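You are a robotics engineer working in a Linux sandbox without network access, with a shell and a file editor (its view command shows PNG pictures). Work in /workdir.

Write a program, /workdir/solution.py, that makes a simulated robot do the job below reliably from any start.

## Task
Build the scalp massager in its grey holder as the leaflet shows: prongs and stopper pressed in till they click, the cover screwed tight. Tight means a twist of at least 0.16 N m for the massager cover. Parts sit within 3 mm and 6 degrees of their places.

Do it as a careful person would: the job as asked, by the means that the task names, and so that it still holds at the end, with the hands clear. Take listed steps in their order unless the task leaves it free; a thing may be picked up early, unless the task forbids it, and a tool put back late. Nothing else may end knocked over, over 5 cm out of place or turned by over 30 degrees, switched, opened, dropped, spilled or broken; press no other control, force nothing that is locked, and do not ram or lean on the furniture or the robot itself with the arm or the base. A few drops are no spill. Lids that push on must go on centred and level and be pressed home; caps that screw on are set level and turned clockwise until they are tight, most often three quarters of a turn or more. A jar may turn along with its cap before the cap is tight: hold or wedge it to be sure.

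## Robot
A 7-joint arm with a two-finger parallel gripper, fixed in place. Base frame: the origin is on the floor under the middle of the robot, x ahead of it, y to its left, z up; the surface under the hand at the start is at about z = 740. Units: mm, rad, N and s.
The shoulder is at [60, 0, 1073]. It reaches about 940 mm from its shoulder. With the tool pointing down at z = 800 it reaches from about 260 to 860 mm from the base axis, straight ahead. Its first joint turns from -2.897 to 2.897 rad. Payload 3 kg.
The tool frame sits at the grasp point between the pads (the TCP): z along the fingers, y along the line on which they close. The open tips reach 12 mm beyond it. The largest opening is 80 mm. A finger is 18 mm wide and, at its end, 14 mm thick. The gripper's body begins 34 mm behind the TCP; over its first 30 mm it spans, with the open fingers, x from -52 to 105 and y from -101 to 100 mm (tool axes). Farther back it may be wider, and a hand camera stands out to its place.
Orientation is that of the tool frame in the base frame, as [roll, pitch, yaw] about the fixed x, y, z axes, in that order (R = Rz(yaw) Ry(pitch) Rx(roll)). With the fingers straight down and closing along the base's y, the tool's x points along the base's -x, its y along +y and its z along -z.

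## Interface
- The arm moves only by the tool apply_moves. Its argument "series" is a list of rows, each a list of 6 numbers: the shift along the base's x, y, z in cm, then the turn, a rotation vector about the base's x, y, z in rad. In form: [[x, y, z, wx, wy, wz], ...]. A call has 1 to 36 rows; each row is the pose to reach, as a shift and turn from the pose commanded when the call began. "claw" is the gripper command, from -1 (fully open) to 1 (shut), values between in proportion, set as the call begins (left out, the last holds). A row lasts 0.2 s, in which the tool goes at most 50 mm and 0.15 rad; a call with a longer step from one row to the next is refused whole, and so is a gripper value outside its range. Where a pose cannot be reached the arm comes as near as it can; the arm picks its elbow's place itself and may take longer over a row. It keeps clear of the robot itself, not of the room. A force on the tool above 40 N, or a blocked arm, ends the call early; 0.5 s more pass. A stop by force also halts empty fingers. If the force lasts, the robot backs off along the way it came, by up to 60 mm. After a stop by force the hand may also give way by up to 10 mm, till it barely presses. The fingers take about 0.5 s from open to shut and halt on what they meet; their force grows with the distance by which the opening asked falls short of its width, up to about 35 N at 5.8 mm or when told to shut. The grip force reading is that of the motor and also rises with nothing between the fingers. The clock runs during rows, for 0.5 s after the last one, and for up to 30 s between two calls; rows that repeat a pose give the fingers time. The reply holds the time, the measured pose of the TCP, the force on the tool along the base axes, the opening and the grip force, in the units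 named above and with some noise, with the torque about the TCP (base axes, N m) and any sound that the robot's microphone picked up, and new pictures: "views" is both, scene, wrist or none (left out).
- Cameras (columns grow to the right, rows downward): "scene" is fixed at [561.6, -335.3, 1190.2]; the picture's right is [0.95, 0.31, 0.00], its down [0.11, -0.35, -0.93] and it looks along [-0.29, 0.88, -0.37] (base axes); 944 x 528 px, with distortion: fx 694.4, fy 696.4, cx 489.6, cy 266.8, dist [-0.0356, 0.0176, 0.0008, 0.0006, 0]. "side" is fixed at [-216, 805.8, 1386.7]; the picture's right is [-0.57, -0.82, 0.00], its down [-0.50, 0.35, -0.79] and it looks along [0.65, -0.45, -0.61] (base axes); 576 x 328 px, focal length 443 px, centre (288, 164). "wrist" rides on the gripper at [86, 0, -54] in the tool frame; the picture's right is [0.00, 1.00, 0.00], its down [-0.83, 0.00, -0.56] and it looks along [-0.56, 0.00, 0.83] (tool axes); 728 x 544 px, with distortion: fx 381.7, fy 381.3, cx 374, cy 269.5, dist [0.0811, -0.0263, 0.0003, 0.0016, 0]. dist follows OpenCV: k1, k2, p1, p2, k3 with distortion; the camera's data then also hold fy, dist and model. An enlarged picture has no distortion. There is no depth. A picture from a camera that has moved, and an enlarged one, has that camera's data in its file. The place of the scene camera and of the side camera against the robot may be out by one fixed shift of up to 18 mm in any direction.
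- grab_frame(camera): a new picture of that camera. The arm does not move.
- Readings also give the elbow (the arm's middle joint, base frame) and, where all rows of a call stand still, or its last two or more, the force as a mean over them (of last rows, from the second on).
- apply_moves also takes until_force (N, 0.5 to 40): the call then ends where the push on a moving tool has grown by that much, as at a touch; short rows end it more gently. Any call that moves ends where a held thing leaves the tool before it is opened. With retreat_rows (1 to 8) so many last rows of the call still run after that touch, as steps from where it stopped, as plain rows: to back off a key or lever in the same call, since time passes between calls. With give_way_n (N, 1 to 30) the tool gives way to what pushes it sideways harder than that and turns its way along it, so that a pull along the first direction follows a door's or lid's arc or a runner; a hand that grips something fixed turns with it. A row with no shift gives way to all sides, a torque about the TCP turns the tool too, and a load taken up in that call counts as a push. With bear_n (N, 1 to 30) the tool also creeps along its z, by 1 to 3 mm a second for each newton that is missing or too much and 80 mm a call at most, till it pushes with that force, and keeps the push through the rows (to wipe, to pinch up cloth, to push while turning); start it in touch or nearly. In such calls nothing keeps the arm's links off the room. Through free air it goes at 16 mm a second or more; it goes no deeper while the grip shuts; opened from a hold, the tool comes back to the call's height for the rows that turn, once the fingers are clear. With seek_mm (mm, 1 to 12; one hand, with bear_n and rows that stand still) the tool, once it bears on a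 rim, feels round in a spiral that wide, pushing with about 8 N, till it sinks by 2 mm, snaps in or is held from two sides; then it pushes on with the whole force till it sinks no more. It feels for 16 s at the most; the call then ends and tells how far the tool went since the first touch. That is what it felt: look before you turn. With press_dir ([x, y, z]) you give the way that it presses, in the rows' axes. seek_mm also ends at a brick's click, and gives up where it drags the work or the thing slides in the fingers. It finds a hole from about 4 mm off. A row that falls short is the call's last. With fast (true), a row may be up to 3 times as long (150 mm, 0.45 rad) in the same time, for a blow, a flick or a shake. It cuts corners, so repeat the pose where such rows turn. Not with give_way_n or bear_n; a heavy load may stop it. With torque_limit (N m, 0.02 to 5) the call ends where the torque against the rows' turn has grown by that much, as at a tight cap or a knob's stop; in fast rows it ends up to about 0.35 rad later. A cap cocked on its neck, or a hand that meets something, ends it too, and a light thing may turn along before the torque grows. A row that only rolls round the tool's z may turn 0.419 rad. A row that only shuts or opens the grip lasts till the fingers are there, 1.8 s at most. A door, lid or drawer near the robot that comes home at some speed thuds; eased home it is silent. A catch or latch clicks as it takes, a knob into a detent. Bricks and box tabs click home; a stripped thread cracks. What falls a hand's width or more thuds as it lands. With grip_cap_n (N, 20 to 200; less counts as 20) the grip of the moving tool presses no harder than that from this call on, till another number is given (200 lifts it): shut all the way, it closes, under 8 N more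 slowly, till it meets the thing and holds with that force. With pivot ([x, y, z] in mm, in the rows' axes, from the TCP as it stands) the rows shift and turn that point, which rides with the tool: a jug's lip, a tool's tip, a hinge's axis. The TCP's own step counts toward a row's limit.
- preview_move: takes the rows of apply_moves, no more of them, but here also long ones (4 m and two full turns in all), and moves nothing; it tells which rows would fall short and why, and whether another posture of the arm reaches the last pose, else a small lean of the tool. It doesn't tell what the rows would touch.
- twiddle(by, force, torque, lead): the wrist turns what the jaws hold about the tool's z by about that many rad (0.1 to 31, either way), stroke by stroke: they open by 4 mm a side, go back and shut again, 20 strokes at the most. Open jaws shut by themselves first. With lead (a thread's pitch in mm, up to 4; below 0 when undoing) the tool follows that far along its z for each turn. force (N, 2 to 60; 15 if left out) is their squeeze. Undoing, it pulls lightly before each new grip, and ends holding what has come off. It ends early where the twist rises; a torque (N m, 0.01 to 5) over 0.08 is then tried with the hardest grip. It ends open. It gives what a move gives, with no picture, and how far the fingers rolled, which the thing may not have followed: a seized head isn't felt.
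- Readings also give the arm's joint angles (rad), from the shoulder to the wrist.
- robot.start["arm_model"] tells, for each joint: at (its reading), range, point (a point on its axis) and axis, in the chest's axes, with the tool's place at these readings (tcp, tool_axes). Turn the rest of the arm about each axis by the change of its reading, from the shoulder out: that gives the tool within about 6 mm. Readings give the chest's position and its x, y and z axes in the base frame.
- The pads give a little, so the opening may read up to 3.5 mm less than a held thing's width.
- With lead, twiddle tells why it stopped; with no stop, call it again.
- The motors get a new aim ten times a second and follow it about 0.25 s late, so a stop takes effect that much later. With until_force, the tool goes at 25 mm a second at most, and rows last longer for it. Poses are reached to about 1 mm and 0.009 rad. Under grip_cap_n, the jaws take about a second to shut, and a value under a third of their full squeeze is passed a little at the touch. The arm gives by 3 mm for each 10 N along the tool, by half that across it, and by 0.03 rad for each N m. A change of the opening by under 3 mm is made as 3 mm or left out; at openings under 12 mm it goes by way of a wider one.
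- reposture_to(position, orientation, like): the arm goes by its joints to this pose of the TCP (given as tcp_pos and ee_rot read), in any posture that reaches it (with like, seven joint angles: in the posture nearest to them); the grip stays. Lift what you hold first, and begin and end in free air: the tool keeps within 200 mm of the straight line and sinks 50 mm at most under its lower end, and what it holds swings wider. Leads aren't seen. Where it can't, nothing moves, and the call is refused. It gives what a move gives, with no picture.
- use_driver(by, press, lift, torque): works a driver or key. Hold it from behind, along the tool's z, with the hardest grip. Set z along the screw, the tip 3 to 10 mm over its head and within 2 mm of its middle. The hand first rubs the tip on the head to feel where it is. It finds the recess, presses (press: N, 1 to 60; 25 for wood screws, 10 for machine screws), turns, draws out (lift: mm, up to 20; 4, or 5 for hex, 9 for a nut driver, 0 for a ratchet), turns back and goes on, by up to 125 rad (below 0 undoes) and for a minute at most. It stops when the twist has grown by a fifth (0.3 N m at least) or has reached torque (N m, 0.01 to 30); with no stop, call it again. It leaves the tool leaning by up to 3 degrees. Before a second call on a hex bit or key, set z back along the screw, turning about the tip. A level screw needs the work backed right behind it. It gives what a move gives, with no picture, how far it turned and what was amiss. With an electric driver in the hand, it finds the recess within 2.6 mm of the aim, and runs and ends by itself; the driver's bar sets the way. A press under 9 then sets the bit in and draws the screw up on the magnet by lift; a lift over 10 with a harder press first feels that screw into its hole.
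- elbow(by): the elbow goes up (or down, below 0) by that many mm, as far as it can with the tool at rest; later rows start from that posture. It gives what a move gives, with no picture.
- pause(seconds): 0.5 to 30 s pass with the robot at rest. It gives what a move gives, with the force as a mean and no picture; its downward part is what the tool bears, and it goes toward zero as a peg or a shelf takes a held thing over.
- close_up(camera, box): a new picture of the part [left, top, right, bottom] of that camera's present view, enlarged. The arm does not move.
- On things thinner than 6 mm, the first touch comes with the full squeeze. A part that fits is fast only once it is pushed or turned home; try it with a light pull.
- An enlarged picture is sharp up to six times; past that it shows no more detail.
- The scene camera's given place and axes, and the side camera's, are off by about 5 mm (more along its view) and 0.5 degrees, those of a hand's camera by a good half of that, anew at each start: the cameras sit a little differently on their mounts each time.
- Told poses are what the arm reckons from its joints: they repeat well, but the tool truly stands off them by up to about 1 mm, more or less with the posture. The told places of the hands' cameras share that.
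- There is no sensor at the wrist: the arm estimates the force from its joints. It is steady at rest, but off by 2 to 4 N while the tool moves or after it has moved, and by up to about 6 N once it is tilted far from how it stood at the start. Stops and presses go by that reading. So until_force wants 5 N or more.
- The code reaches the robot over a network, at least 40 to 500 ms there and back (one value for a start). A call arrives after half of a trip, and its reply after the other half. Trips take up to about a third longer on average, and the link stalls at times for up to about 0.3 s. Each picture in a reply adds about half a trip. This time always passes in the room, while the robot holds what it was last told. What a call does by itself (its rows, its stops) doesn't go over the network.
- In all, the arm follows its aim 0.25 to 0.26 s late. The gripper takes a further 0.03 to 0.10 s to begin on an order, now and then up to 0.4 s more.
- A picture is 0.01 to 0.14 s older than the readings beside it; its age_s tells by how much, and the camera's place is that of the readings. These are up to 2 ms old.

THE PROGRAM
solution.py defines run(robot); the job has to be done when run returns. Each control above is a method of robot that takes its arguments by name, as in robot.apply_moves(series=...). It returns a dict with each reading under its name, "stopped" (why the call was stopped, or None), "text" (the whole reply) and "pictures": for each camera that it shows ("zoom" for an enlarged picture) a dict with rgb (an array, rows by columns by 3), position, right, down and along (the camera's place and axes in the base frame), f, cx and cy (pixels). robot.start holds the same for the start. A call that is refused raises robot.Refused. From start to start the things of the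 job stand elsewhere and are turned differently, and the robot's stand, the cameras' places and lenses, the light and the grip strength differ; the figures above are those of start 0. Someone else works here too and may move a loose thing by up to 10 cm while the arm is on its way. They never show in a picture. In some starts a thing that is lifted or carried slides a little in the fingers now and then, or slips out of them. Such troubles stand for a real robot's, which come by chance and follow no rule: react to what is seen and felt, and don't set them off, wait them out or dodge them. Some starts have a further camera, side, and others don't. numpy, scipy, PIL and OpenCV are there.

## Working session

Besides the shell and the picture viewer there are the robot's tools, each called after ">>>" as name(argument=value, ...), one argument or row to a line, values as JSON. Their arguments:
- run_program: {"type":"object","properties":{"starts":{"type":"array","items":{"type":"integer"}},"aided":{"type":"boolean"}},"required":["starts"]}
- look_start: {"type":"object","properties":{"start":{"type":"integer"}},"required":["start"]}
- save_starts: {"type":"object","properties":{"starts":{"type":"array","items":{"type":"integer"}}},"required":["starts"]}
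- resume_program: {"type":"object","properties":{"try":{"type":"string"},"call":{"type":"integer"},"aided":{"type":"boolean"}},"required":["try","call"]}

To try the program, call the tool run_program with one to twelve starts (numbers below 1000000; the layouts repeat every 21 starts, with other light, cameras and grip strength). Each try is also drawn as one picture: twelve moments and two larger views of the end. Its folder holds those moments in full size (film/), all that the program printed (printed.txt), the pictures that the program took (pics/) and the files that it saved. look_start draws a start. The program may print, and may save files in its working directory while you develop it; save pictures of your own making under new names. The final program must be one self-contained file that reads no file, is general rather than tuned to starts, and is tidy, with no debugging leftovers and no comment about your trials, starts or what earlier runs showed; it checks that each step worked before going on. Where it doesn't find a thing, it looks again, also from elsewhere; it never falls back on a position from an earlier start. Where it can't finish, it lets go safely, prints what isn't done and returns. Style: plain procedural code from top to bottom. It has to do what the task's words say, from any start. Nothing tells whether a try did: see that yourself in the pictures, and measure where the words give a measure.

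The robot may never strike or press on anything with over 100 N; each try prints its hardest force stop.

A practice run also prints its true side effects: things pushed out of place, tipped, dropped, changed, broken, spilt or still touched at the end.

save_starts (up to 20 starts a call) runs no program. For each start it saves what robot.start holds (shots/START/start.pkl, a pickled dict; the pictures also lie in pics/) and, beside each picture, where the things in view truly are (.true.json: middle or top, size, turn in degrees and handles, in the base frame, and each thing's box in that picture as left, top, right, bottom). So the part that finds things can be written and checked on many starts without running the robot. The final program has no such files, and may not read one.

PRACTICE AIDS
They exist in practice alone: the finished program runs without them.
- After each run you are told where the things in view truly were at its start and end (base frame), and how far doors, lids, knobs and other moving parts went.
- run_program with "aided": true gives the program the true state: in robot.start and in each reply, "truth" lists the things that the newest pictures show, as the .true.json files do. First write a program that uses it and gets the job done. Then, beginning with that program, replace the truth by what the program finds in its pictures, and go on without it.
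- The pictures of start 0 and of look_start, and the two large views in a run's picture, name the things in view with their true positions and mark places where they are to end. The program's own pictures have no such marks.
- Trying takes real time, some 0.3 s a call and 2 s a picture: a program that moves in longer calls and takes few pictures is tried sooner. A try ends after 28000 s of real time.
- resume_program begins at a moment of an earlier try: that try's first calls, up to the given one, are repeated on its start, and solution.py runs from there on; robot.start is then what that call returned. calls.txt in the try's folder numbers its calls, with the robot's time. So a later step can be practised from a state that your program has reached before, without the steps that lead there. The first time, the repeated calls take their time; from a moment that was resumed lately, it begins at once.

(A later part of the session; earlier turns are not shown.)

```bash
cd /workdir && cat dev/k_job.py
```

```text
# ---------------------------------------------------------------- the steps of the leaflet

TANK_SEAT = 5.0       # heights above the plate's underside: the tank's foot,
COVER_START = 11.5    # the cover's rim where the thread begins,
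COVER_SEAT = 5.0      # and where it is tight
KNOB_GRIP = 65.5      # the hand's height above the cover's rim as it turns it
PITCH = 3.0
TWIST = 0.45          # N m; tight is 0.16 or more


def built(*kinds):
    return [thing for thing in known(*kinds) if thing['set']]


def atop(kind, height):
    """The pose so far above a part that is built in."""
    return raised(built(kind)[0]['place'], height)


def refit(thing, picture, look_for=None, spread=(1.5, 1.5, 0.3, 0, 0, 1)):
    """Correct the place of a thing by a close picture. Gives how well the picture shows it."""
    others = known(but=thing) + ([carried()] if holding() else [])
    if look_for == 'heads':
        others = [other for other in others if other['kind'] != 'prong']
    place, quality = fit(look_for or thing['kind'], thing['place'], [picture], spread, others, 4)
    dbg('  refit', look_for or thing['kind'], show(thing['place']), '->', show(place), round(quality, 2))  # DEV
    if quality > 0.45:
        thing['place'] = place
    return quality


def locate(kind, picture, look_for=None):
    """Correct the place of the built-in part that the next one goes into."""
    if refit(built(kind)[0], picture, look_for) < 0.25:
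        raise Trouble(f'the {kind} is not in its place any more')


def confirm(part, seat, picture, tolerance):
    """Count a part as built in if a picture shows it level in its seat, at most tolerance too high."""
    kind = part['kind']
    part['place'] = flat(*part['place'][:3, 3], bearing(part['place'][:3, 0]))
    quality = refit(part, picture, spread=(2, 2, 3, 0, 0, 2))
    offset = (part['place'] - seat)[:3, 3]
    part['set'] = quality > 0.55 and np.linalg.norm(offset) < 4 and offset[2] < tolerance
    if not part['set']:
        part['place'], quality = fit(kind, part['place'], [picture], (5, 5, 5, 6, 6, 6), known(but=part), 8)
        dbg('  askew', show(part['place']), round(quality, 2))  # DEV
        if quality < CONVINCING[kind]:
            forget(part)
        raise Trouble(f'the {kind} does not sit in its place')


def hover_over(point, opening):
    """Bring the upright hand to where it can go straight down to a point, and take a picture."""
    options = [{'route': [raised(tool, HOVER), tool], 'opening': opening, 'cost': 0}
               for tool in (hand_down(point, yaw) for yaw in range(0, 360, 15))]
    build_roofs(but=[part for part in loose() if np.linalg.norm((middle_of(part) - point)[:2]) < 40])
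    plan = choose(options)
    if plan is None:
        raise Trouble('the hand cannot get over the holder')
    set_opening(opening)
    build_roofs()
    travel(plan['joints'])
    return look()


def hovering(point, opening):
    return np.linalg.norm(arm['tool'][:3, 3] - point - HOVER * UP) < 12 and abs(arm['opening'] - opening) < 5


def prongs_by_holder(least, most):
    return [prong for prong in loose('prong') if prong['place'][2, 3] < TABLE + 25
            and least <= np.linalg.norm((middle_of(prong) - world['middle'])[:2]) < most]


def clear_holder():
    """Prongs that lie close to the holder would be harder to get at once the plate is in."""
    world['clearings'] -= 1
    review()
    if not loosen(prongs_by_holder(30, 85)):
        world['clearings'] = 0


def in_hole(hole):
    """The pose of a prong that is in this hole of the plate."""
    return built('plate')[0]['place'] @ pose((*hole, FLOOR))


def empty_holes():
    return [hole for hole in HOLES if not near(built('prong'), 'prong', in_hole(hole))]


def inspect_plate(plate, hole=(0, 0)):
    """From over a hole, check that the plate sits in the holder, and note the prongs that stand in it."""
    seat = atop('holder', SEAT)
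    picture = hover_over(apply(pose(seat[:3, 3], plate['place'][:3, :3]), (*hole, 38)), 0)
    confirm(plate, seat, picture, 1.3)
    plate['place'][2, 3] = seat[2, 3]
    for hole in empty_holes():
        prong = {'kind': 'prong', 'place': in_hole(hole), 'set': True}
        if refit(prong, picture, 'head', (0.7, 0.7, 3, 0, 0, 0)) > 0.6:
            world['things'].append(prong)


def place_plate():
    review()
    for prong in prongs_by_holder(0, 30):
        fish_out(prong)
    seat = atop('holder', SEAT)
    fetch('plate', seat)
    _, spin = carry_to(seat)
    lower_into(seat @ spin, ring_of(1.8))
    plate = let_go(RELEASE['plate'])
    for prong in built('prong'):   # they have ridden along
        forget(prong)
    inspect_plate(plate)


def place_prong():
    hole = empty_holes()[0]
    depth = pose((0, 0, PRONG_LENGTH - 9))
    fetch('prong', in_hole(hole) @ depth)
    picture, spin = carry_to(in_hole(hole) @ depth)
    locate('plate', picture)
    ahead, aside = (heading(bearing(arm['tool'][:3, 0]) + angle) for angle in (0, 90))
    lower_into(in_hole(hole) @ depth @ spin, [3 * ahead, -3 * ahead, 3 * aside, -3 * aside, 6 * ahead, -6 * ahead], 0)
    forget(let_go(RELEASE['prong']))
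    inspect_plate(built('plate')[0], hole)
    if hole in empty_holes():
        raise Trouble('the prong does not stand in its hole')


def press(part, forces):
    """Press on a part with the shut fingers, harder each time till it clicks. Gives how much too high it then felt."""
    top = apply(part['place'], (0, 0, SHAPES[part['kind']][0]['profile'][-1, 0] + 12.3))
    if not hovering(top, 0):
        hover_over(top + 4 * UP, 0)
    tool, clicks = pose(top, arm['tool'][:3, :3]), arm['clicks']
    for force in forces:
        settle(raised(tool, 7), 12)
        glide(raised(tool, -18), 1, until_force=force)
        dbg('  pressed', force, 'left', round(arm['tool'][2, 3] - tool[2, 3], 1))  # DEV
        if arm['clicks'] > clicks:
            break
    height = arm['tool'][2, 3] - top[2]
    glide(raised(tool, HOVER), 12)
    return height


def press_home():
    """Press in the stopper, or else the prongs from the last one back, till there is a click."""
    parts, clicks = built('stopper') or built('prong')[::-1], arm['clicks']
    for part in parts:
        press(part, (22, 28, 34, 34))
        if arm['clicks'] > clicks:
            return
    for part in parts:
        part['set'] = False
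        if part['kind'] == 'prong':   # the next look at the plate tells which holes are filled
            forget(part)
    raise Trouble(f"the {parts[0]['kind']} does not click in")


def place_tank():
    fetch('tank', atop('plate', TANK_SEAT))
    picture, spin = carry_to(atop('plate', TANK_SEAT))
    locate('plate', picture, 'heads')
    seat = atop('plate', TANK_SEAT)
    lower_into(seat @ spin, ring_of(0.8) + ring_of(1.6))
    tank = let_go(RELEASE['tank'])
    tank['place'][2, 3] = seat[2, 3]
    felt = press(tank, [10])
    confirm(tank, seat, look(), 2)
    if (felt + (tank['place'] - seat)[2, 3]) / 2 > 1.4:
        tank['set'] = False
        raise Trouble('the tank stands too high')


def over_knob():
    return atop('tank', 90)[:3, 3]


def place_cover():
    fetch('cover', atop('plate', COVER_START))
    picture, spin = carry_to(atop('plate', COVER_START))
    locate('tank', picture)
    seat = atop('plate', COVER_START)
    seat[:2, 3] = (seat + atop('tank', 0))[:2, 3] / 2
    lower_into(seat @ spin, ring_of(1.5))
    cover = let_go(RELEASE['cover'])
    confirm(cover, seat, hover_over(over_knob(), RELEASE['cover']), 3)


def turn_knob(angle, torque):
    """Turn the cover clockwise, bearing down so that the ears stay in their notches. Tells whether the twist rose."""
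    if not arm['low'][6] + 0.3 < arm['joints'][6] + angle < arm['high'][6] - 0.3:
        start = arm['low'][6] + 0.7 if angle > 0 else arm['high'][6] - 0.7
        sunk = max(0, (atop('plate', COVER_SEAT + KNOB_GRIP) - arm['tool'])[2, 3])
        wound_back = [raised(arm['tool'], sunk) @ turn('z', share * np.degrees(start - arm['joints'][6]))
                      for share in (0.5, 1)]
        set_opening(RELEASE['cover'])
        for tool in wound_back:
            settle(tool, within=1)
    if not grip_is(KNOBS['cover'][1]):
        set_opening(0)
        if not grip_is(KNOBS['cover'][1]):
            raise Trouble('the knob of the cover is not between the fingers')
        stay(4, bear_n=12)
    rows = [[0, 0, 0, 0, 0, -angle * k / 36] for k in range(1, 37)]
    reply = note(arm['robot'].apply_moves(series=rows, bear_n=12, torque_limit=torque))
    dbg('  turned', angle, (reply['stopped'] or '')[:30], arm['tool'][:3, 3], arm['joints'][6], reply['ft_torque'], reply['ft_force'], reply['gripper_force'])  # DEV
    return 'torque' in (reply['stopped'] or '')


def tighten(height):
    """Run the cover down from this height, then slowly till it stops twice at one place; one stop may be noise."""
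    for _ in range(int((height - 1) * np.pi / PITCH)):
        turn_knob(2, TWIST)
    stopped = False
    for _ in range(45):
        before, stopped_before = arm['joints'][6], stopped
        stopped = turn_knob(0.55, TWIST)
        if stopped and stopped_before and abs(arm['joints'][6] - before) < 0.12:
            return True
    return False


def cover_height(cover):
    return (cover['place'] - atop('plate', COVER_SEAT))[2, 3]


def reach_knob(cover):
    """Put the open fingers round the knob of the cover."""
    if not hovering(over_knob(), RELEASE['cover']):
        refit(cover, hover_over(over_knob(), RELEASE['cover']))
    tool = pose(apply(cover['place'], (0, 0, KNOB_GRIP)), arm['tool'][:3, :3])
    settle(raised(tool, 25))
    if feel_down(tool, 8) > 2.5:
        raise Trouble('the fingers do not get round the knob of the cover')


def leave_knob(cover):
    """Let go of the knob, and see how high the cover now stands."""
    set_opening(RELEASE['cover'])
    glide(raised(arm['tool'], over_knob()[2] + HOVER - arm['tool'][2, 3]), 12)
    picture = look()
    guesses = [atop('plate', height) for height in (COVER_SEAT, COVER_START)]
    fits = [fit('cover', guess, [picture], (1.5, 1.5, 3, 0, 0, 0), known(but=cover), 4) for guess in guesses]
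    dbg('  cover', [(show(place), round(quality, 2)) for place, quality in fits])  # DEV
    refit(built('holder')[0], picture, spread=(1.5, 1.5, 0, 0, 0, 0))
    cover['place'] = atop('holder', max(fits, key=second)[0][2, 3] - TABLE)   # a new grip centres it if it stands askew


def screw_cover():
    """Screw the cover tight; if it binds while still high, turn it back so that it starts anew."""
    cover = built('cover')[0]
    reach_knob(cover)
    try:
        bound = tighten(cover_height(cover))
    finally:
        leave_knob(cover)
    cover['tight'] = bound and cover_height(cover) < 2
    if bound and not cover['tight']:
        reach_knob(cover)
        try:
            for _ in range(4):
                turn_knob(-2, 2)
        finally:
            leave_knob(cover)
    if not cover['tight']:
        raise Trouble('the cover is not screwed home')


def place_stopper():
    fetch('stopper', atop('tank', 73))
    picture, spin = carry_to(atop('tank', 73))
    refit(built('tank')[0], picture, 'tank mouth')
    seat, clicks = atop('tank', 73), arm['clicks']
    lower_into(seat @ spin, ring_of(1.2) + ring_of(2.4))
    stopper = let_go(RELEASE['stopper'])
    stopper['set'] = arm['clicks'] > clicks
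    if not stopper['set']:
        confirm(stopper, seat, hover_over(apply(seat, (0, 0, 30)), 0), 3)


def recover():
    """After a step that went wrong, empty the hand and see how the plate stands, if it is in plain view."""
    stay(2)
    rise(min(arm['tool'][2, 3] + HOVER, 930))
    if holding():
        park()
    arm.update(load=None, troubled=False)
    tank_away = any(np.linalg.norm((middle_of(tank) - world['middle'])[:2]) > 70 for tank in known('tank'))
    if built('plate') and tank_away:
        inspect_plate(built('plate')[0])


def next_step():
    """What is to be done next, going by what is built so far; None at the end."""
    needs = [(arm['troubled'], recover),
             (not world.get('surveyed'), survey),
             (world.get('clearings'), clear_holder),
             (not built('plate'), place_plate),
             (arm['clicks'] < len(built('prong', 'stopper')), press_home),
             (len(built('prong')) < len(HOLES), place_prong),
             (not built('tank'), place_tank),
             (not built('cover'), place_cover),
             (not all(cover.get('tight') for cover in built('cover')), screw_cover),
             (not built('stopper'), place_stopper)]
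    return next((step for needed, step in needs if needed), None)


def hopeless(setbacks):
    """Too many setbacks in all, or the same one again and again."""
    return len(setbacks) >= 30 or (len(setbacks) >= 6 and len(set(setbacks[-6:])) == 1)


def withdraw():
    """Leave the hand empty and clear of everything."""
    if holding():
        with suppress(Trouble, arm['robot'].Refused):
            rise(930)
            park()
    if holding():
        glide(raised(arm['tool'], TABLE - arm['tool'][2, 3]), 4, until_force=6)
        let_go(arm['opening'] + 12)
    rise(1000)


def report():
    covers = built('cover')
    done = {'the plate is not in the holder': built('plate'),
            'not all prongs are in': len(built('prong')) == len(HOLES),
            'the tank is not on': built('tank'),
            'the cover is not screwed tight': covers and covers[0].get('tight'),
            'the stopper is not in': built('stopper'),
            f"{arm['clicks']} of the 6 clicks were heard": arm['clicks'] >= 6}
    missing = [text for text, fact in done.items() if not fact]
    print(f"Not done: {'; '.join(missing)}." if missing else 'The massager is built.')


def work():
    """Take the steps in their order; after a setback, look again and go on from how things stand."""
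    setbacks = []
    while (step := next_step()) and not hopeless(setbacks):
        try:
            step()
        except (Trouble, arm['robot'].Refused) as trouble:
            dbg('TROUBLE', step.__name__, trouble)  # DEV
            print(f"{step.__name__.replace('_', ' ')}: {trouble}")
            setbacks.append(str(trouble))
            arm['troubled'] = True


def run(robot):
    arm.update(robot=robot, mount=np.eye(4), gain=1.0, load=None, clicks=0, troubled=False,
               refused=[], failed=[], mistaken=[], missed=[], handled=set())
    world['things'] = []
    learn_arm(robot.start)
    note(robot.start)
    work()
    with suppress(robot.Refused):
        withdraw()
    report()
```

```bash
cd /workdir && cat dev/a_head.py dev/b_kin.py dev/g_motion.py dev/h_survey.py
```

```text
"""Build the scalp massager in its holder: plate, five prongs, tank, cover, stopper.

Lengths are in mm, and poses are 4 x 4 matrices in the base frame.
"""
import itertools
from contextlib import suppress
from functools import cache

import cv2
import numpy as np
from scipy.ndimage import binary_erosion, map_coordinates
from scipy.spatial.transform import Rotation

TABLE = 740.0
UP = np.array([0.0, 0.0, 1.0])

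arm = {}     # the robot, its model and its latest readings
world = {}   # what the pictures have shown so far


class Trouble(Exception):
    """A step did not go as planned; it may be tried again after a new look."""


# ---------------------------------------------------------------- poses

def pose(position=(0, 0, 0), axes=np.eye(3)):
    result = np.eye(4)
    result[:3, :3], result[:3, 3] = axes, position
    return result


def turn(axis, degrees):
    return pose(axes=cv2.Rodrigues(np.radians(degrees) * np.eye(3)['xyz'.index(axis)])[0])


def flat(x, y, z, yaw=0.0):
    return pose((x, y, z)) @ turn('z', yaw)


def raised(place, height):
    return pose(UP * height) @ place


def apply(place, points):
    """Points in the frame of one pose, or of each of a stack of poses, in base coordinates."""
    points = np.asarray(points, float)
    origin = place[..., :3, 3] if points.ndim == 1 else place[..., None, :3, 3]
    return points @ np.swapaxes(place[..., :3, :3], -1, -2) + origin


def inv(place):
    return np.linalg.inv(place)


def unit(vector):
    return vector / (np.linalg.norm(vector, axis=-1, keepdims=True) + 1e-12)


def bearing(vector):
    return np.degrees(np.arctan2(vector[1], vector[0]))


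def heading(yaw):
    return turn('z', yaw)[:3, 0]


def apart(one, other):
    """The distance (mm) and the angle (rad) between two poses."""
    angle = Rotation.from_matrix(one[:3, :3] @ other[:3, :3].T).magnitude()
    return np.linalg.norm(one[:3, 3] - other[:3, 3]), angle


def lean(place):
    """Degrees between a pose's z axis and the vertical."""
    return np.degrees(np.arccos(np.clip(place[2, 2], -1, 1)))


def hand_down(position, yaw, tilt=0.0, roll=0.0):
    """A tool pose with the fingers down and the camera toward yaw; a tilt above 0 raises the camera."""
    return flat(*position, yaw) @ turn('x', 180 + roll) @ turn('y', tilt)


def between(start, end, shares):
    """Poses on the straight way from start to end."""
    shares = np.asarray(shares, float)[:, None]
    spin = Rotation.from_matrix(end[:3, :3] @ start[:3, :3].T).as_rotvec()
    result = np.tile(start, (len(shares), 1, 1))
    result[:, :3, :3] = Rotation.from_rotvec(shares * spin).as_matrix() @ start[:3, :3]
    result[:, :3, 3] += shares * (end[:3, 3] - start[:3, 3])
    return result


# ---------------------------------------------------------------- the arm's kinematics

def learn_arm(start):
    model = start['arm_model']
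    chest = pose(start['chest position'], np.array(start['chest axes']).T)
    arm['zero'] = np.array(model['at'])
    arm['low'], arm['high'] = np.array(model['range']).T
    arm['points'] = apply(chest, model['point'])
    arm['axes'] = unit(np.array(model['axis']) @ chest[:3, :3].T)
    arm['zero tool'] = pose(start['tcp_pos'], Rotation.from_euler('xyz', start['ee_rot']).as_matrix())


def forward(joints):
    """For a stack of postures: a point on each joint's axis, the axes, and the tool poses."""
    link = np.tile(np.eye(4), (len(joints), 1, 1))
    points, axes = [], []
    for j, (point, axis) in enumerate(zip(arm['points'], arm['axes'])):
        points.append(apply(link, point))
        axes.append(link[:, :3, :3] @ axis)
        step = np.tile(np.eye(4), (len(joints), 1, 1))
        step[:, :3, :3] = Rotation.from_rotvec((joints[:, j] - arm['zero'][j])[:, None] * axis).as_matrix()
        step[:, :3, 3] = point - step[:, :3, :3] @ point
        link = link @ step
    return np.stack(points, 1), np.stack(axes, 1), link @ arm['zero tool']


def joint_room(joints):
    """How far each posture stays from the joints' ends and from a stretched elbow (rad)."""
    room = np.minimum(joints - arm['low'], arm['high'] - joints).min(-1)
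    return np.minimum(room, joints[..., 3] - 0.5)


def solve(targets, joints, steps=8, relax=False):
    """Postures for a stack of tool poses by the least joint motion, and whether they get there.

    With relax, the spare freedom is used to keep the joints off their ends and the elbow up.
    """
    joints = np.array(joints, float)
    for step in range(steps + 1):
        points, axes, tools = forward(joints)
        spin = Rotation.from_matrix(targets[..., :3, :3] @ np.swapaxes(tools[:, :3, :3], 1, 2)).as_rotvec()
        error = np.c_[(targets[..., :3, 3] - tools[:, :3, 3]) / 300, spin]
        if step == steps:
            return joints, np.linalg.norm(error, axis=1) < 0.004
        jacobian = np.concatenate([np.cross(axes, tools[:, None, :3, 3] - points) / 300, axes], 2)
        across = np.swapaxes(jacobian, 1, 2)
        inverse = jacobian @ np.linalg.inv(across @ jacobian + 0.001 * np.eye(6))
        change = (inverse @ error[..., None])[..., 0]
        if relax and step < steps - 6:
            wish = np.exp(4 * (arm['low'] - joints)) - np.exp(4 * (joints - arm['high']))
            wish[:, 2] -= 0.08 * joints[:, 2]
            change += wish - (inverse @ across @ wish[..., None])[..., 0]
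        change /= np.maximum(1, np.abs(change).max(1, keepdims=True) / 0.4)
        joints = np.clip(joints + change, arm['low'], arm['high'])


def seed_postures(target):
    swing = np.radians(bearing(target[:3, 3] - arm['points'][0]))
    seeds = [[swing + side, 0.5, -1.2 * side, 1.9, bend, 0.8, roll]
             for side, bend in ((0, 0), (0.6, 1.2), (-0.6, -1.2), (0.5, -1.2), (-0.5, 1.2))
             for roll in (1.0, -1.0, -2.8)]
    return np.array(seeds + [arm['joints']])



# ---------------------------------------------------------------- moving

def note(reply):
    arm['tool'] = pose(reply['tcp_pos'], Rotation.from_euler('xyz', reply['ee_rot']).as_matrix())
    arm['joints'], arm['opening'] = np.array(reply['joint angles']), reply['opening']
    heard = [line for line in reply['text'].splitlines() if line.startswith('heard')]
    arm['clicks'] += sum('snap' in line or 'click' in line for line in heard)
    return reply


def stay(rows=1, **options):
    return note(arm['robot'].apply_moves(series=[[0.0] * 6] * rows, **options))


def look():
    return develop(stay(views='wrist')['pictures']['wrist'])


def set_opening(width):
    """The gripper skips small changes, so these go by way of a wider opening."""
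    for step in (8, 0) if 0.7 < abs(width - arm['opening']) < 4 < width else (0,):
        stay(2, claw=float(np.clip(1 - (width + step) / 40, -1, 1)))


def glide(target, stride=25.0, **options):
    """Move in a straight line, by stride mm a row. Tells whether a force ended the move."""
    if apart(arm['tool'], target)[1] > 0.1:
        stride = min(stride, 17)
    steps = waypoints([arm['tool'], target], stride)[1:]
    for batch in np.array_split(steps, len(steps) // 36 + 1):
        shifts = (batch[:, :3, 3] - arm['tool'][:3, 3]) / 10
        turns = Rotation.from_matrix(batch[:, :3, :3] @ arm['tool'][:3, :3].T).as_rotvec()
        if note(arm['robot'].apply_moves(series=np.c_[shifts, turns].tolist(), **options))['stopped']:
            return True
    return False


def settle(target, stride=25.0, within=0.45):
    """Move through free air to a pose, and correct what is left."""
    for _ in range(3):
        if glide(target, stride):
            raise Trouble('the hand was stopped on its way')
        distance, angle = apart(arm['tool'], target)
        if distance < within and angle < within / 70:
            return
    if distance > 2.0 or angle > 0.03:
        raise Trouble('the hand did not get to its place')


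def feel_down(target, force, beyond=0.0, stride=2):
    """Go down to a pose, or so far beyond it, till the push has grown by force. Gives the height left."""
    if arm['tool'][2, 3] < target[2, 3] + 15 or not glide(raised(target, 11), 2.5 * stride, until_force=force):
        glide(raised(target, -beyond), stride, until_force=force)
    return arm['tool'][2, 3] - target[2, 3]


def swing_to(joints):
    """One stretch by the joints. Tells whether the arm took the posture that was asked for."""
    tool = forward(joints[None])[2][0]
    angles = Rotation.from_matrix(tool[:3, :3]).as_euler('xyz')
    try:
        reply = arm['robot'].reposture_to(position=tool[:3, 3].tolist(), orientation=angles.tolist(), like=joints.tolist())
    except arm['robot'].Refused:
        dbg('   REFUSED', sys.exc_info()[1], show(arm['tool']), '->', show(tool), arm['joints'].round(2), joints.round(2))  # DEV
        return False
    if note(reply)['stopped']:
        raise Trouble(f"the arm was stopped on its way: {reply['stopped'].split(';')[0]}")
    if np.abs(arm['joints'] - joints).max() > 0.15: dbg('   posture off', (arm['joints'] - joints).round(2), joints.round(2)) # DEV
    return np.abs(arm['joints'] - joints).max() < 0.2


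def travel(goal, load=None):
    """Go by the joints to a posture, in short stretches along a clear way."""
    for stretch in (0.6, 0.3):
        path, stops = joint_path(goal, load), []
        for start, end in zip(path, path[1:]):
            count = int(np.ceil((np.abs(end - start) / (1, 1, 1, 1, 2, 2, 3)).max() / stretch - 0.01))
            stops += list(np.linspace(start, end, count + 1)[1:])
        if all(map(swing_to, stops)):
            return
    arm['refused'].append(goal)
    raise Trouble('the arm does not take the posture that is needed')


def rise(height):
    """Lift the hand straight up to a height, drawing it in where the arm is far out."""
    if arm['tool'][2, 3] < height - 2:
        glide(forward(lifted(arm['joints'], height)[None])[2][0], 35)


def view_from_above(point, height):
    """A picture of a point on the table, from as nearly overhead as the arm can get."""
    outward = bearing(point - arm['points'][0])
    options = []
    for yaw, slant in itertools.product(range(-180, 180, 30), (0, 12, 24, 36)):
        eye = [*point[:2], TABLE] + height * (UP - np.tan(np.radians(slant)) * heading(outward))
        aim = Rotation.from_rotvec(-slant * heading(outward + 90), degrees=True).as_matrix()
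        tool = pose(eye, aim) @ hand_down((0, 0, 0), outward + yaw, 34) @ pose(-CAMERA_IN_TOOL)
        options.append({'cost': slant / 5, 'opening': round(arm['opening']), 'route': [tool]})
    best = choose(options, least=4)
    if best is None:
        raise Trouble('no place to look from')
    travel(best['joints'])
    return look()


# ---------------------------------------------------------------- the survey

WANTED = {'cover': 1, 'tank': 1, 'plate': 1, 'stopper': 1, 'prong': 5}


def find_holder():
    """Sweep the camera to both sides of where the hand started, till the holder shows. Gives pictures of it."""
    facing = bearing(arm['zero tool'][:3, 3] - arm['points'][0])
    for radius, side in itertools.product((680, 540), (0, -28, 28, -56, 56, -84, 84)):
        world.clear()
        world.update(things=[], middle=arm['points'][0] + radius * heading(facing + side))
        arm['mount'] = np.eye(4)
        try:
            pictures = [view_from_above(world['middle'], 430)]
            map_table(pictures)
            search('holder', pictures)
            for holder in known('holder'):
                world['middle'] = holder['place'][:3, 3].copy()
                pictures = turn_over_holder(1050, (-2.3, 0.8))
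                calibrate([pictures])
                if agreement('holder', holder['place'], pictures) > CONVINCING['holder']:
                    return pictures
        except Trouble:
            continue
    raise Trouble('the holder is not to be seen')


def turn_over_holder(height, rolls):
    """Pictures of the holder between which only the last joint turns."""
    out = world['middle'] - arm['points'][0]
    spot = world['middle'] - heading(bearing(out)) * max(0, np.hypot(*out[:2]) - 720)
    found = postures([hand_down((*spot[:2], height), bearing(out) + 180)])
    if len(found) == 0:
        raise Trouble('the holder is out of reach')
    pictures = []
    for roll in sorted(rolls, key=lambda roll: abs(roll - arm['joints'][6])):
        travel(np.r_[found[0][:6], roll])
        pictures.append(look())
    return pictures


def calibrate(groups):
    """Find how the wrist camera truly sits, from groups of pictures of the holder.

    The arm's own error is the same within a group, so the holder may shift a little between groups.
    """
    holder = known('holder')[0]
    spread = np.r_[3, 3, 7, [0.4] * 3, 20, 20, 0, 0, 0, 20, [0.6, 0.6, 0.4] * len(groups)]
    done = np.r_[arm['mount'][:3, 3], Rotation.from_matrix(arm['mount'][:3, :3]).as_rotvec(degrees=True),
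                 np.zeros(len(spread) - 6)]
    start = holder['place'] = flat(*holder['place'][:2, 3], TABLE, bearing(holder['place'][:3, 0]))
    for reach in (16, 12, 8, 5, 3, 2, 1.2, 1.2):
        matches = []
        for k, group in enumerate(groups):
            shift = slice(12 + 3 * k, 15 + 3 * k)
            place = pose(done[shift]) @ holder['place']
            for picture in group:
                points, out, offsets, sizes = edges('holder', place, picture, known(but=holder), reach)
                rows = np.zeros((len(points), len(spread)))
                rows[:, :6], rows[:, 6:12] = -leverage(points, out, camera(picture)), leverage(points, out, place)
                rows[:, shift] = out
                matches.append((rows, offsets, sizes))
        done = done + robust_step(matches, spread, done, reach, 40 * len(matches))
        arm['mount'], holder['place'] = nudge(done[:6]), start @ nudge(done[6:12])
    holder['place'] = pose(done[-3:] * (1, 1, 0)) @ holder['place']
    dbg('mount', done[:6].round(2).tolist(), done[12:].round(1).tolist()) # DEV


def find_notches(pictures):
    """Turn the holder's pose so that x runs through the notches, where the lip's dark inner edge is missing."""
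    holder = known('holder')[0]
    section = [(r, y, SEAT + 1.5) for r in np.arange(39, 46, 0.5) for y in (-5, 0, 5)]
    roughness = []
    for quarter in range(4):
        points = apply(holder['place'] @ turn('z', 90 * quarter), section)
        shades = np.log([sample(picture['rgb'][..., 1], pixels(picture, points)) + 5 for picture in pictures])
        roughness.append(np.nansum(shades.std(1)))
    dbg('notch', np.round(roughness, 2)) # DEV
    if roughness[0] + roughness[2] > roughness[1] + roughness[3]:
        holder['place'] = holder['place'] @ turn('z', 90)


def find_parts(pictures):
    """Search the pictures for whatever is still missing. Tells whether all is found."""
    if not known('block'):
        search('block', pictures)
        for block in known('block'):
            ends = [block['place'] @ turn('z', yaw) for yaw in (0, 180)]
            block['place'] = max(ends, key=lambda end: fit('stopper', end @ STOPPER_ON_BLOCK, pictures, [1] * 3 + [0] * 3)[1])
    for kind, count in WANTED.items():
        if len(known(kind)) < count:
            search(kind, pictures, count - len(known(kind)))
    return bool(known('block')) and all(len(known(kind)) == count for kind, count in WANTED.items())


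def map_area(pictures):
    """Where the parts may lie: on the table, within reach, and in front of the leaflet."""
    map_table(pictures)
    search('leaflet', pictures)
    world['area'] = cv2.dilate(world['table'], round_kernel(15)) * (from_shoulder() < 980)
    for leaflet in known('leaflet'):
        foot = flat(*leaflet['place'][:3, 3], bearing(leaflet['place'][:3, 0]))
        world['area'] *= apply(inv(foot), cell_points(2))[..., 1] < 0


def map_clutter():
    """Whatever covers the wood and is none of the known things counts as a tall obstacle."""
    covered = world['table'] * (1 - world['wood'])
    for thing in known():
        covered = erase(covered, thing, 2, 20)
    covered = cv2.morphologyEx(covered, cv2.MORPH_OPEN, round_kernel(9))
    height = TABLE + 85 if known('leaflet') else TALLEST
    world['clutter'] = (covered.repeat(2, 0).repeat(2, 1)[:-1, :-1] * height).astype(np.float32)


def overhead_spots():
    """Places to look down from: first four that cover the work area, then more in between."""
    rings = [(215, 45), (190, 0), (330, 22), (330, 67), (90, 45)]
    return [apply(known('holder')[0]['place'], radius * heading(first + 90 * k)) for radius, first in rings for k in range(4)]


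def find_missing(pictures, spots):
    """Search these pictures, and then new ones from over the spots, till all parts are known."""
    spots = list(spots)
    while not find_parts(pictures):
        if not spots:
            missing = [kind for kind, count in WANTED.items() if len(known(kind)) < count]
            raise Trouble(f"not to be seen: {', '.join(missing or ['block'])}")
        try:
            pictures = pictures + [view_from_above(spots.pop(0), 420)]
        except Trouble:
            rise(1070)


def drop_vanished(picture, things):
    """Forget those of these things whose places the picture shows to be empty. Tells whether there were any."""
    before = len(known())
    for thing in things:
        offsets = edges(thing['kind'], thing['place'], picture, known(but=thing), 2.5)[2]
        whole = outline_length(thing['kind'], thing['place'], picture)
        if len(offsets) > max(10, 0.6 * whole) and np.isfinite(offsets).mean() < 0.25:
            dbg('   vanished', thing['kind'], thing['place'][:3, 3].round(), len(offsets), whole, np.isfinite(offsets).mean().round(2))  # DEV
            forget(thing)
            arm['missed'].append(thing)
    return len(known()) < before


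def review():
    """Look over the work area, and find again whatever has been moved."""
    build_roofs()
    picture = view_from_above(world['middle'], 400)
    drop_vanished(picture, loose())
    find_missing([picture], overhead_spots())


def survey():
    rise(1070)
    high = find_holder()
    spots = overhead_spots()
    pictures = [view_from_above(spot, 420) for spot in spots[:4]] + high
    map_area(pictures)
    find_missing(pictures, spots[4:])
    map_clutter()
    build_roofs()
    low = turn_over_holder(885, (-2.9, -0.8, 1.3))
    calibrate([high, low])
    find_notches(low)
    world.update(surveyed=True, clearings=8)
```

```bash
cd /workdir && cat dev/i_grasps.py
```

```text
# ---------------------------------------------------------------- ways to take and to bring the parts

HOVER = 45.0
COLLAR = 2.5   # where the fingers take a prong by its collar, along its axis

# Round parts: the lowest height of the fingers on them, and their width there.
KNOBS = {'tank': (51.0, 21.2), 'cover': (52.5, 43.2), 'stopper': (3.5, 20.9)}

# How far above its seat a part is carried in, and how far above it the camera has a look first.
LEAD_IN = {'plate': (14, 46), 'prong': (20, 58), 'tank': (26, 42), 'cover': (72, 72), 'stopper': (16, 24)}


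def reaching(point, yaw, tilt=0, roll=0, depth=0.0):
    """A tool pose in which the fingers pass a point by depth."""
    lowest = 12 * np.cos(np.radians(tilt)) + 9 * abs(np.sin(np.radians(tilt)))
    return hand_down(point, yaw, 0, roll) @ pose((0, 0, depth - lowest)) @ turn('y', tilt)


def viewpoint(tool, height):
    """A pose above this one and drawn back, so that the camera looks down on what lies under it."""
    tilt = np.degrees(np.arcsin(tool[2, 0]))
    back = np.clip(55 + 1.9 * tilt, -30, 65) * heading(bearing(tool[:3, 0]) + 180)
    return pose(back + UP * height) @ tool


def grasp(tool, held, opening, width, cost, family, final=True):
    """An option for taking a part, which then has the pose held.

    The grasps of a family hold it alike. Only a final one may serve to build it in.
    """
    return {'route': [raised(tool, HOVER), tool], 'hold': inv(tool) @ held, 'opening': round(opening),
            'width': width, 'cost': cost, 'family': family, 'final': final}


def knob_grasps(kind, place):
    """Grasps of a round part by its top, whether it stands or lies; an overturned stopper is taken from its foot."""
    ledge, width = KNOBS[kind]
    flip = flat(0, 0, 13.9) @ turn('y', 180) if lean(place) > 135 else np.eye(4)
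    found = []
    for yaw, tilt, slack in itertools.product(range(0, 360, 15), (0, 15, -15, 30, -30, 42, -42, 54, -54, 64, -64), (22, 10)):
        held = place @ turn('z', yaw)
        tool = held @ flip @ reaching((0, 0, ledge), 0, tilt)
        slant = 180 - lean(tool)
        if slant < 62 and abs(tool[2, 1]) < 0.13 and lowest_corner(tool, width + slack) > TABLE + 1:
            found.append(grasp(tool, held, width + slack, width, max(slant, abs(tilt)) / 8 + 20 / slack, tilt))
            found[-1]['route'].insert(0, viewpoint(tool, HOVER))
    return found


def plate_grasps(place):
    """The plate is taken by one of its ears."""
    found = []
    for ear, camera_out, tilt, opening in itertools.product((0, 180), (0, 180), (0, 15, -15, 30, -30), (28, 21)):
        tool = reaching(apply(place @ turn('z', ear), (-52.5, 0, 7.5)), bearing(place[:3, 0]) + ear + camera_out, tilt)
        cost = abs(tilt) / 8 + camera_out / 60 + 2 * (opening < 28)
        found.append(grasp(tool, place, opening, 12, cost, (camera_out, tilt)))
    return found


def prong_grasps(place):
    """Grasps across a lying prong: square to it, or askew so that the closing fingers turn it into line.

    It can be set upright if it is taken by its collar, with the fingers leaning toward its tip.
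    """
    spots = [(COLLAR, 0, 25), (COLLAR, 0, 20), (15.5, 0, 23), (15.5, 0, 17), (-11, 0, 22), (-11, 0, 17), (-18, 0, 16)]
    spots += [(z, side * skew, opening) for side in (1, -1)
              for z, skew, opening in ((15.5, 12, 27), (COLLAR, 15, 29), (-11, 15, 25))]
    found = []
    for z, skew, opening in spots:
        point = apply(place, (0, 0, z))
        held = flat(*point, skew) @ pose(-point) @ place
        if skew and margins_kept(apply(raised(held, 2.5), skin('prong')[None, ::5]))[0] == 0:
            continue
        for side, slant, roll in itertools.product((1, -1), (-54, -42, -28, -14, 0, 12, 24, 32, 38, 44, 54), (0, 6, -6)):
            for depth in (7, 5.5, 4.3, 3.2):
                upright = z == COLLAR and slant >= 24 and skew == 0 and depth > 4
                tool = reaching(point, bearing(-side * held[:3, 2]), side * slant, roll, depth)
                cost = (abs(slant - 38) / 6 if upright else abs(slant) / 12) + abs(roll) / 4 + abs(skew) / 9
                cost += 0.7 * (7 - depth) + 2 * (opening < 21) + (z != COLLAR)
                if 1 < lowest_corner(tool, opening) - TABLE < (3 if skew else 12):
                    found.append(grasp(tool, held, opening, 11.2, cost, (side, slant), upright))
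    return found


def lengthwise_grasps(place):
    """Grasps from the head to the tip of a prong that lies close along something."""
    tipward, tip, found = bearing(-place[:3, 2]), apply(place, (0, 0, -30)), []
    for side, slope, offset, opening in itertools.product((1, -1), (0, 5, 10), (0, 4, -4), (62, 57)):
        middle = np.array([*apply(place, (0, 0, -8))[:2], tip[2] + 22 * np.tan(np.radians(slope))])
        tool = reaching(middle + offset * heading(tipward + 90), tipward + 90 * side, 0, -side * slope, 1.8)
        cost = 5 + slope / 3 + abs(offset) / 3 + 2 * (opening < 60)
        if lowest_corner(tool, opening) > TABLE + 0.5:
            found.append(grasp(tool, place, opening, 49, cost, 'lengthwise', False))
    return found


def lowest_corner(tool, opening):
    return apply(tool, [(x, side * (opening / 2 + 13), 12) for x in (-9, 9) for side in (-1, 1)])[:, 2].min()


def grasps(kind, place):
    if kind == 'prong':
        return prong_grasps(place) + lengthwise_grasps(place)
    return plate_grasps(place) if kind == 'plate' else knob_grasps(kind, place)


def plan_delivery(kind, hold, seat):
    """The best way to bring a part that is held like this to its seat, by way of a look at the seat."""
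    above, peek = LEAD_IN[kind]
    options = []
    for yaw in (0, 180) if kind == 'plate' else range(0, 360, 15):
        tool = seat @ turn('z', yaw) @ inv(hold)
        route = [viewpoint(tool, peek), raised(tool, peek), raised(tool, above), tool]
        options.append({'route': route, 'opening': round(RELEASE[kind]), 'cost': 0, 'yaw': yaw})
    return choose(options)


RELEASE = {'plate': 24, 'prong': 22, 'tank': 34, 'cover': 58, 'stopper': 34}   # the opening that lets a part go


def with_contents(part):
    """A part, and the tank if that is inside it."""
    return [part] + [tank for tank in known('tank', but=part) if np.linalg.norm(middle_of(tank) - middle_of(part)) < 30]


def in_sight(part, options):
    """Those options from whose first pose the camera can see most of the part."""
    if part['kind'] != 'prong' or not options:
        return options
    eyes = apply(np.array([option['route'][0] for option in options]), CAMERA_IN_TOOL)[:, None]
    spots = apply(part['place'], [(0, 0, z) for z in (-20, -5, 10)]) + 3 * UP
    free = [margins_kept(spot + np.linspace(0, 1, 40)[:, None] * (eyes - spot)) > 0 for spot in spots]
    return list(itertools.compress(options, np.sum(free, 0) >= 2))


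def plan_grasp(part, seat=None):
    """The best grasp of a part with which it can go straight to its seat or, given none, to a free place."""
    kind = part['kind']
    build_roofs(but=with_contents(part))
    options = in_sight(part, [option for option in grasps(kind, part['place']) if option['final'] or seat is None])
    while True:
        best = choose(options)
        if best is None:
            return None
        hold = best['hold']
        if seat is None:
            build_roofs()
            onward = plan_parking(kind, hold, best['width'], part['place'][:3, 3])
        else:
            build_roofs(but=[part] + known('tank') * (kind == 'cover'))
            onward = plan_delivery(kind, hold, seat)
        if onward:
            return best
        options = [option for option in options if option['family'] != best['family']]
        build_roofs(but=with_contents(part))


def open_ground():
    """For each cell of the table's map: how far it is from things and from the edge, and from the handiest reach."""
    free = (world['roofs'][::2, ::2, 0] < TABLE) * world['table'] * world['area']
    radius = from_shoulder()
    return 2 * cv2.distanceTransform(free, cv2.DIST_L2, 5), np.abs(radius - np.clip(radius, 480, 660))


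def ease(place):
    """The grade of the room for the plainest grasps of a prong."""
    tools = [reaching(apply(place, (0, 0, z)), bearing(place[:3, 2]) + yaw, tilt, depth=5.5)
             for z in (COLLAR, 15.5, -11) for yaw in (0, 180) for tilt in (0, 20, -20)]
    return (hand_room(np.array(tools), 23) * [within_reach(tool) for tool in tools]).max()


def shoved(place, z, way):
    """Where a prong comes to lie as its end at z is pushed along a heading: pairs of a length and a pose.

    Pushed nearly along its axis it falls into line, and otherwise it swings round, unless something guides it.
    """
    spine, step, found = [(0, 0, along) for along in range(-30, 17, 3)], 5 * heading(way), []
    for length in range(5, 105, 5):
        end, angle = apply(place, (0, 0, z)), (way - bearing(-z * place[:3, 2]) + 180) % 360 - 180
        swing = np.sign(angle) * np.interp(abs(angle), (0, 14, 24, 48, 90, 135, 180), (0, 7, 0, -9, -12, -11, 0))
        guesses = [flat(*(end + step), yaw) @ pose(-end) @ place for yaw in (swing, 0)]
        free = [guess for guess in guesses if margins_kept(apply(raised(guess, -1.5), spine)[None])[0]]
        if not free or (abs(angle) > 72 and length > 35):
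            break
        place = free[0]
        found.append((length, lie_down(place)))
    return found[2::3]


def pushers(place, z, way, length):
    """Options for pushing a prong's end at z along a heading, with an edge of the shut fingers."""
    frame = flat(*apply(place, (0, 0, z)), way)
    body, found = apply(inv(frame) @ place, skin('prong')[::3]), []
    for yaw, ahead, side, shift, under in itertools.product(range(0, 360, 90), (0, 15, 30, -15), (0, 12, -12, 24, -24),
                                                            (0, 1, -1), (4.5, 2)):
        depth, width = (14, 9) if yaw % 180 else (9, 14)
        aside = shift * (width - 4)
        before = body[np.abs(body[:, 1] - aside) < width + 3 + abs(side) / 5]
        gap = 4 + (np.tan(np.radians(max(ahead, 0))) * (before[:, 2] + under) - before[:, 0]).max()
        start = frame @ pose((-gap, 0, -under)) @ turn('y', ahead) @ turn('x', side) @ hand_down((-depth, aside, 12), yaw)
        if lowest_corner(start, 0) > TABLE + 0.4 and gap < 22:
            view = viewpoint(pose(apply(place, (0, 0, -8)), start[:3, :3]), 70)
            route = [view, raised(start, HOVER), start, pose((gap + length - 4) * heading(way)) @ start]
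            cost = (abs(ahead) + abs(side)) / 15 + abs(shift) / 2 + (under < 3)
            found.append({'route': route, 'opening': 0, 'cost': cost, 'by tip': z < 0})
    return found


def plan_shove(prong):
    """The best way to push a prong out into the open by one of its ends."""
    build_roofs(but=[prong])
    room, far = open_ground()
    inland = cv2.erode(world['table'] * world['area'], round_kernel(20))
    outcomes = []
    for z, angle in [(12, angle) for angle in range(0, 360, 12)] + [(-28, 0)]:   # a slanting push on the tip flings it
        way = bearing(prong['place'][:3, 2]) + angle
        for length, place in shoved(prong['place'], z, way):
            cell = cells(apply(place, (0, 0, -8)), 2)
            cost = length / 40 + 1.6 * (5 - ease(place)) + max(0, 50 - room[cell]) / 12 + far[cell] / 60 + 3 * (z < 0)
            outcomes += [(cost, z, way, length, place)] * int(inland[cell])
    best = None
    for cost, z, way, length, place in sorted(outcomes, key=lambda outcome: outcome[0]):
        if best and cost + 3 > price(best):
            break
        options = in_sight(prong, pushers(prong['place'], z, way, length))
        plan = choose([{**option, 'cost': cost + option['cost']} for option in options])
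        if plan and (best is None or price(plan) < price(best)):
            best = plan
            best['outcome'] = place  # DEV
    return best


def free_spots(kind, close_to, count=8):
    """Places on the table that have room for a part and are easy to reach; a tall one keeps out of the way."""
    (room, far), grid = open_ground(), cell_points(2)
    worth = np.minimum(room, 75) - 0.08 * np.linalg.norm(grid - close_to, axis=2) - 0.3 * far
    worth[room < (45 if kind in ('prong', 'stopper') else 62)] = -np.inf
    for thing in known('prong', 'holder') * (kind in ('tank', 'cover')):
        worth -= np.maximum(0, 170 - np.linalg.norm(grid - thing['place'][:3, 3], axis=2))
    spots = []
    while len(spots) < count and worth.max() > -np.inf:
        spots.append(grid[np.unravel_index(worth.argmax(), worth.shape)])
        worth[np.linalg.norm(grid - spots[-1], axis=2) < 45] = -np.inf
    return spots


def parking_poses(kind, hold, width):
    """The poses over the table in which the hand can let go of a part, the best first."""
    rests = [way[0] for way, support, _ in RESTING[kind] if support is None]
    if kind == 'stopper':   # overturned, it is let go so far tilted that it falls on its side
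        rests[2] = flat(0, 0, 16) @ turn('y', 128)
    rests = [rest @ turn('z', spin) for rest in rests for spin in (0, 180)]
    tools = [raised(rest, TABLE) @ inv(hold) for rest in rests]
    body = hand_skin(0)[1]
    return [rest for rest, tool in zip(rests, tools)
            if lowest_corner(tool, width) > TABLE - 4 and apply(tool, body)[:, 2].min() > TABLE + 4]


def plan_parking(kind, hold, width, close_to):
    """Where to put a held part down so that it is easy to take again."""
    options, spots, rests = [], enumerate(free_spots(kind, close_to)), enumerate(parking_poses(kind, hold, width))
    for (rank, spot), (choice, rest), yaw in itertools.product(spots, rests, range(0, 360, 30)):
        place = flat(*spot, yaw) @ rest
        tool = place @ inv(hold)
        again = reaching(apply(place, (0, 0, 14)), yaw + 180, 38, depth=7) if kind == 'prong' else tool
        room = hand_room(again[None], 24)[0]
        if room >= 3 - 2 * (kind == 'stopper'):
            options.append({'route': [raised(tool, HOVER), tool], 'opening': round(width + 12),
                            'cost': rank / 2 + 6 * choice + 5 - room, 'place': place, 'again': again})
    while True:
        best = choose(options)
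        if best is None or choose([grasp(best['again'], best['place'], 24, 0, 0, None)]):
            return best
        options = [option for option in options if option['place'] is not best['place']]
```

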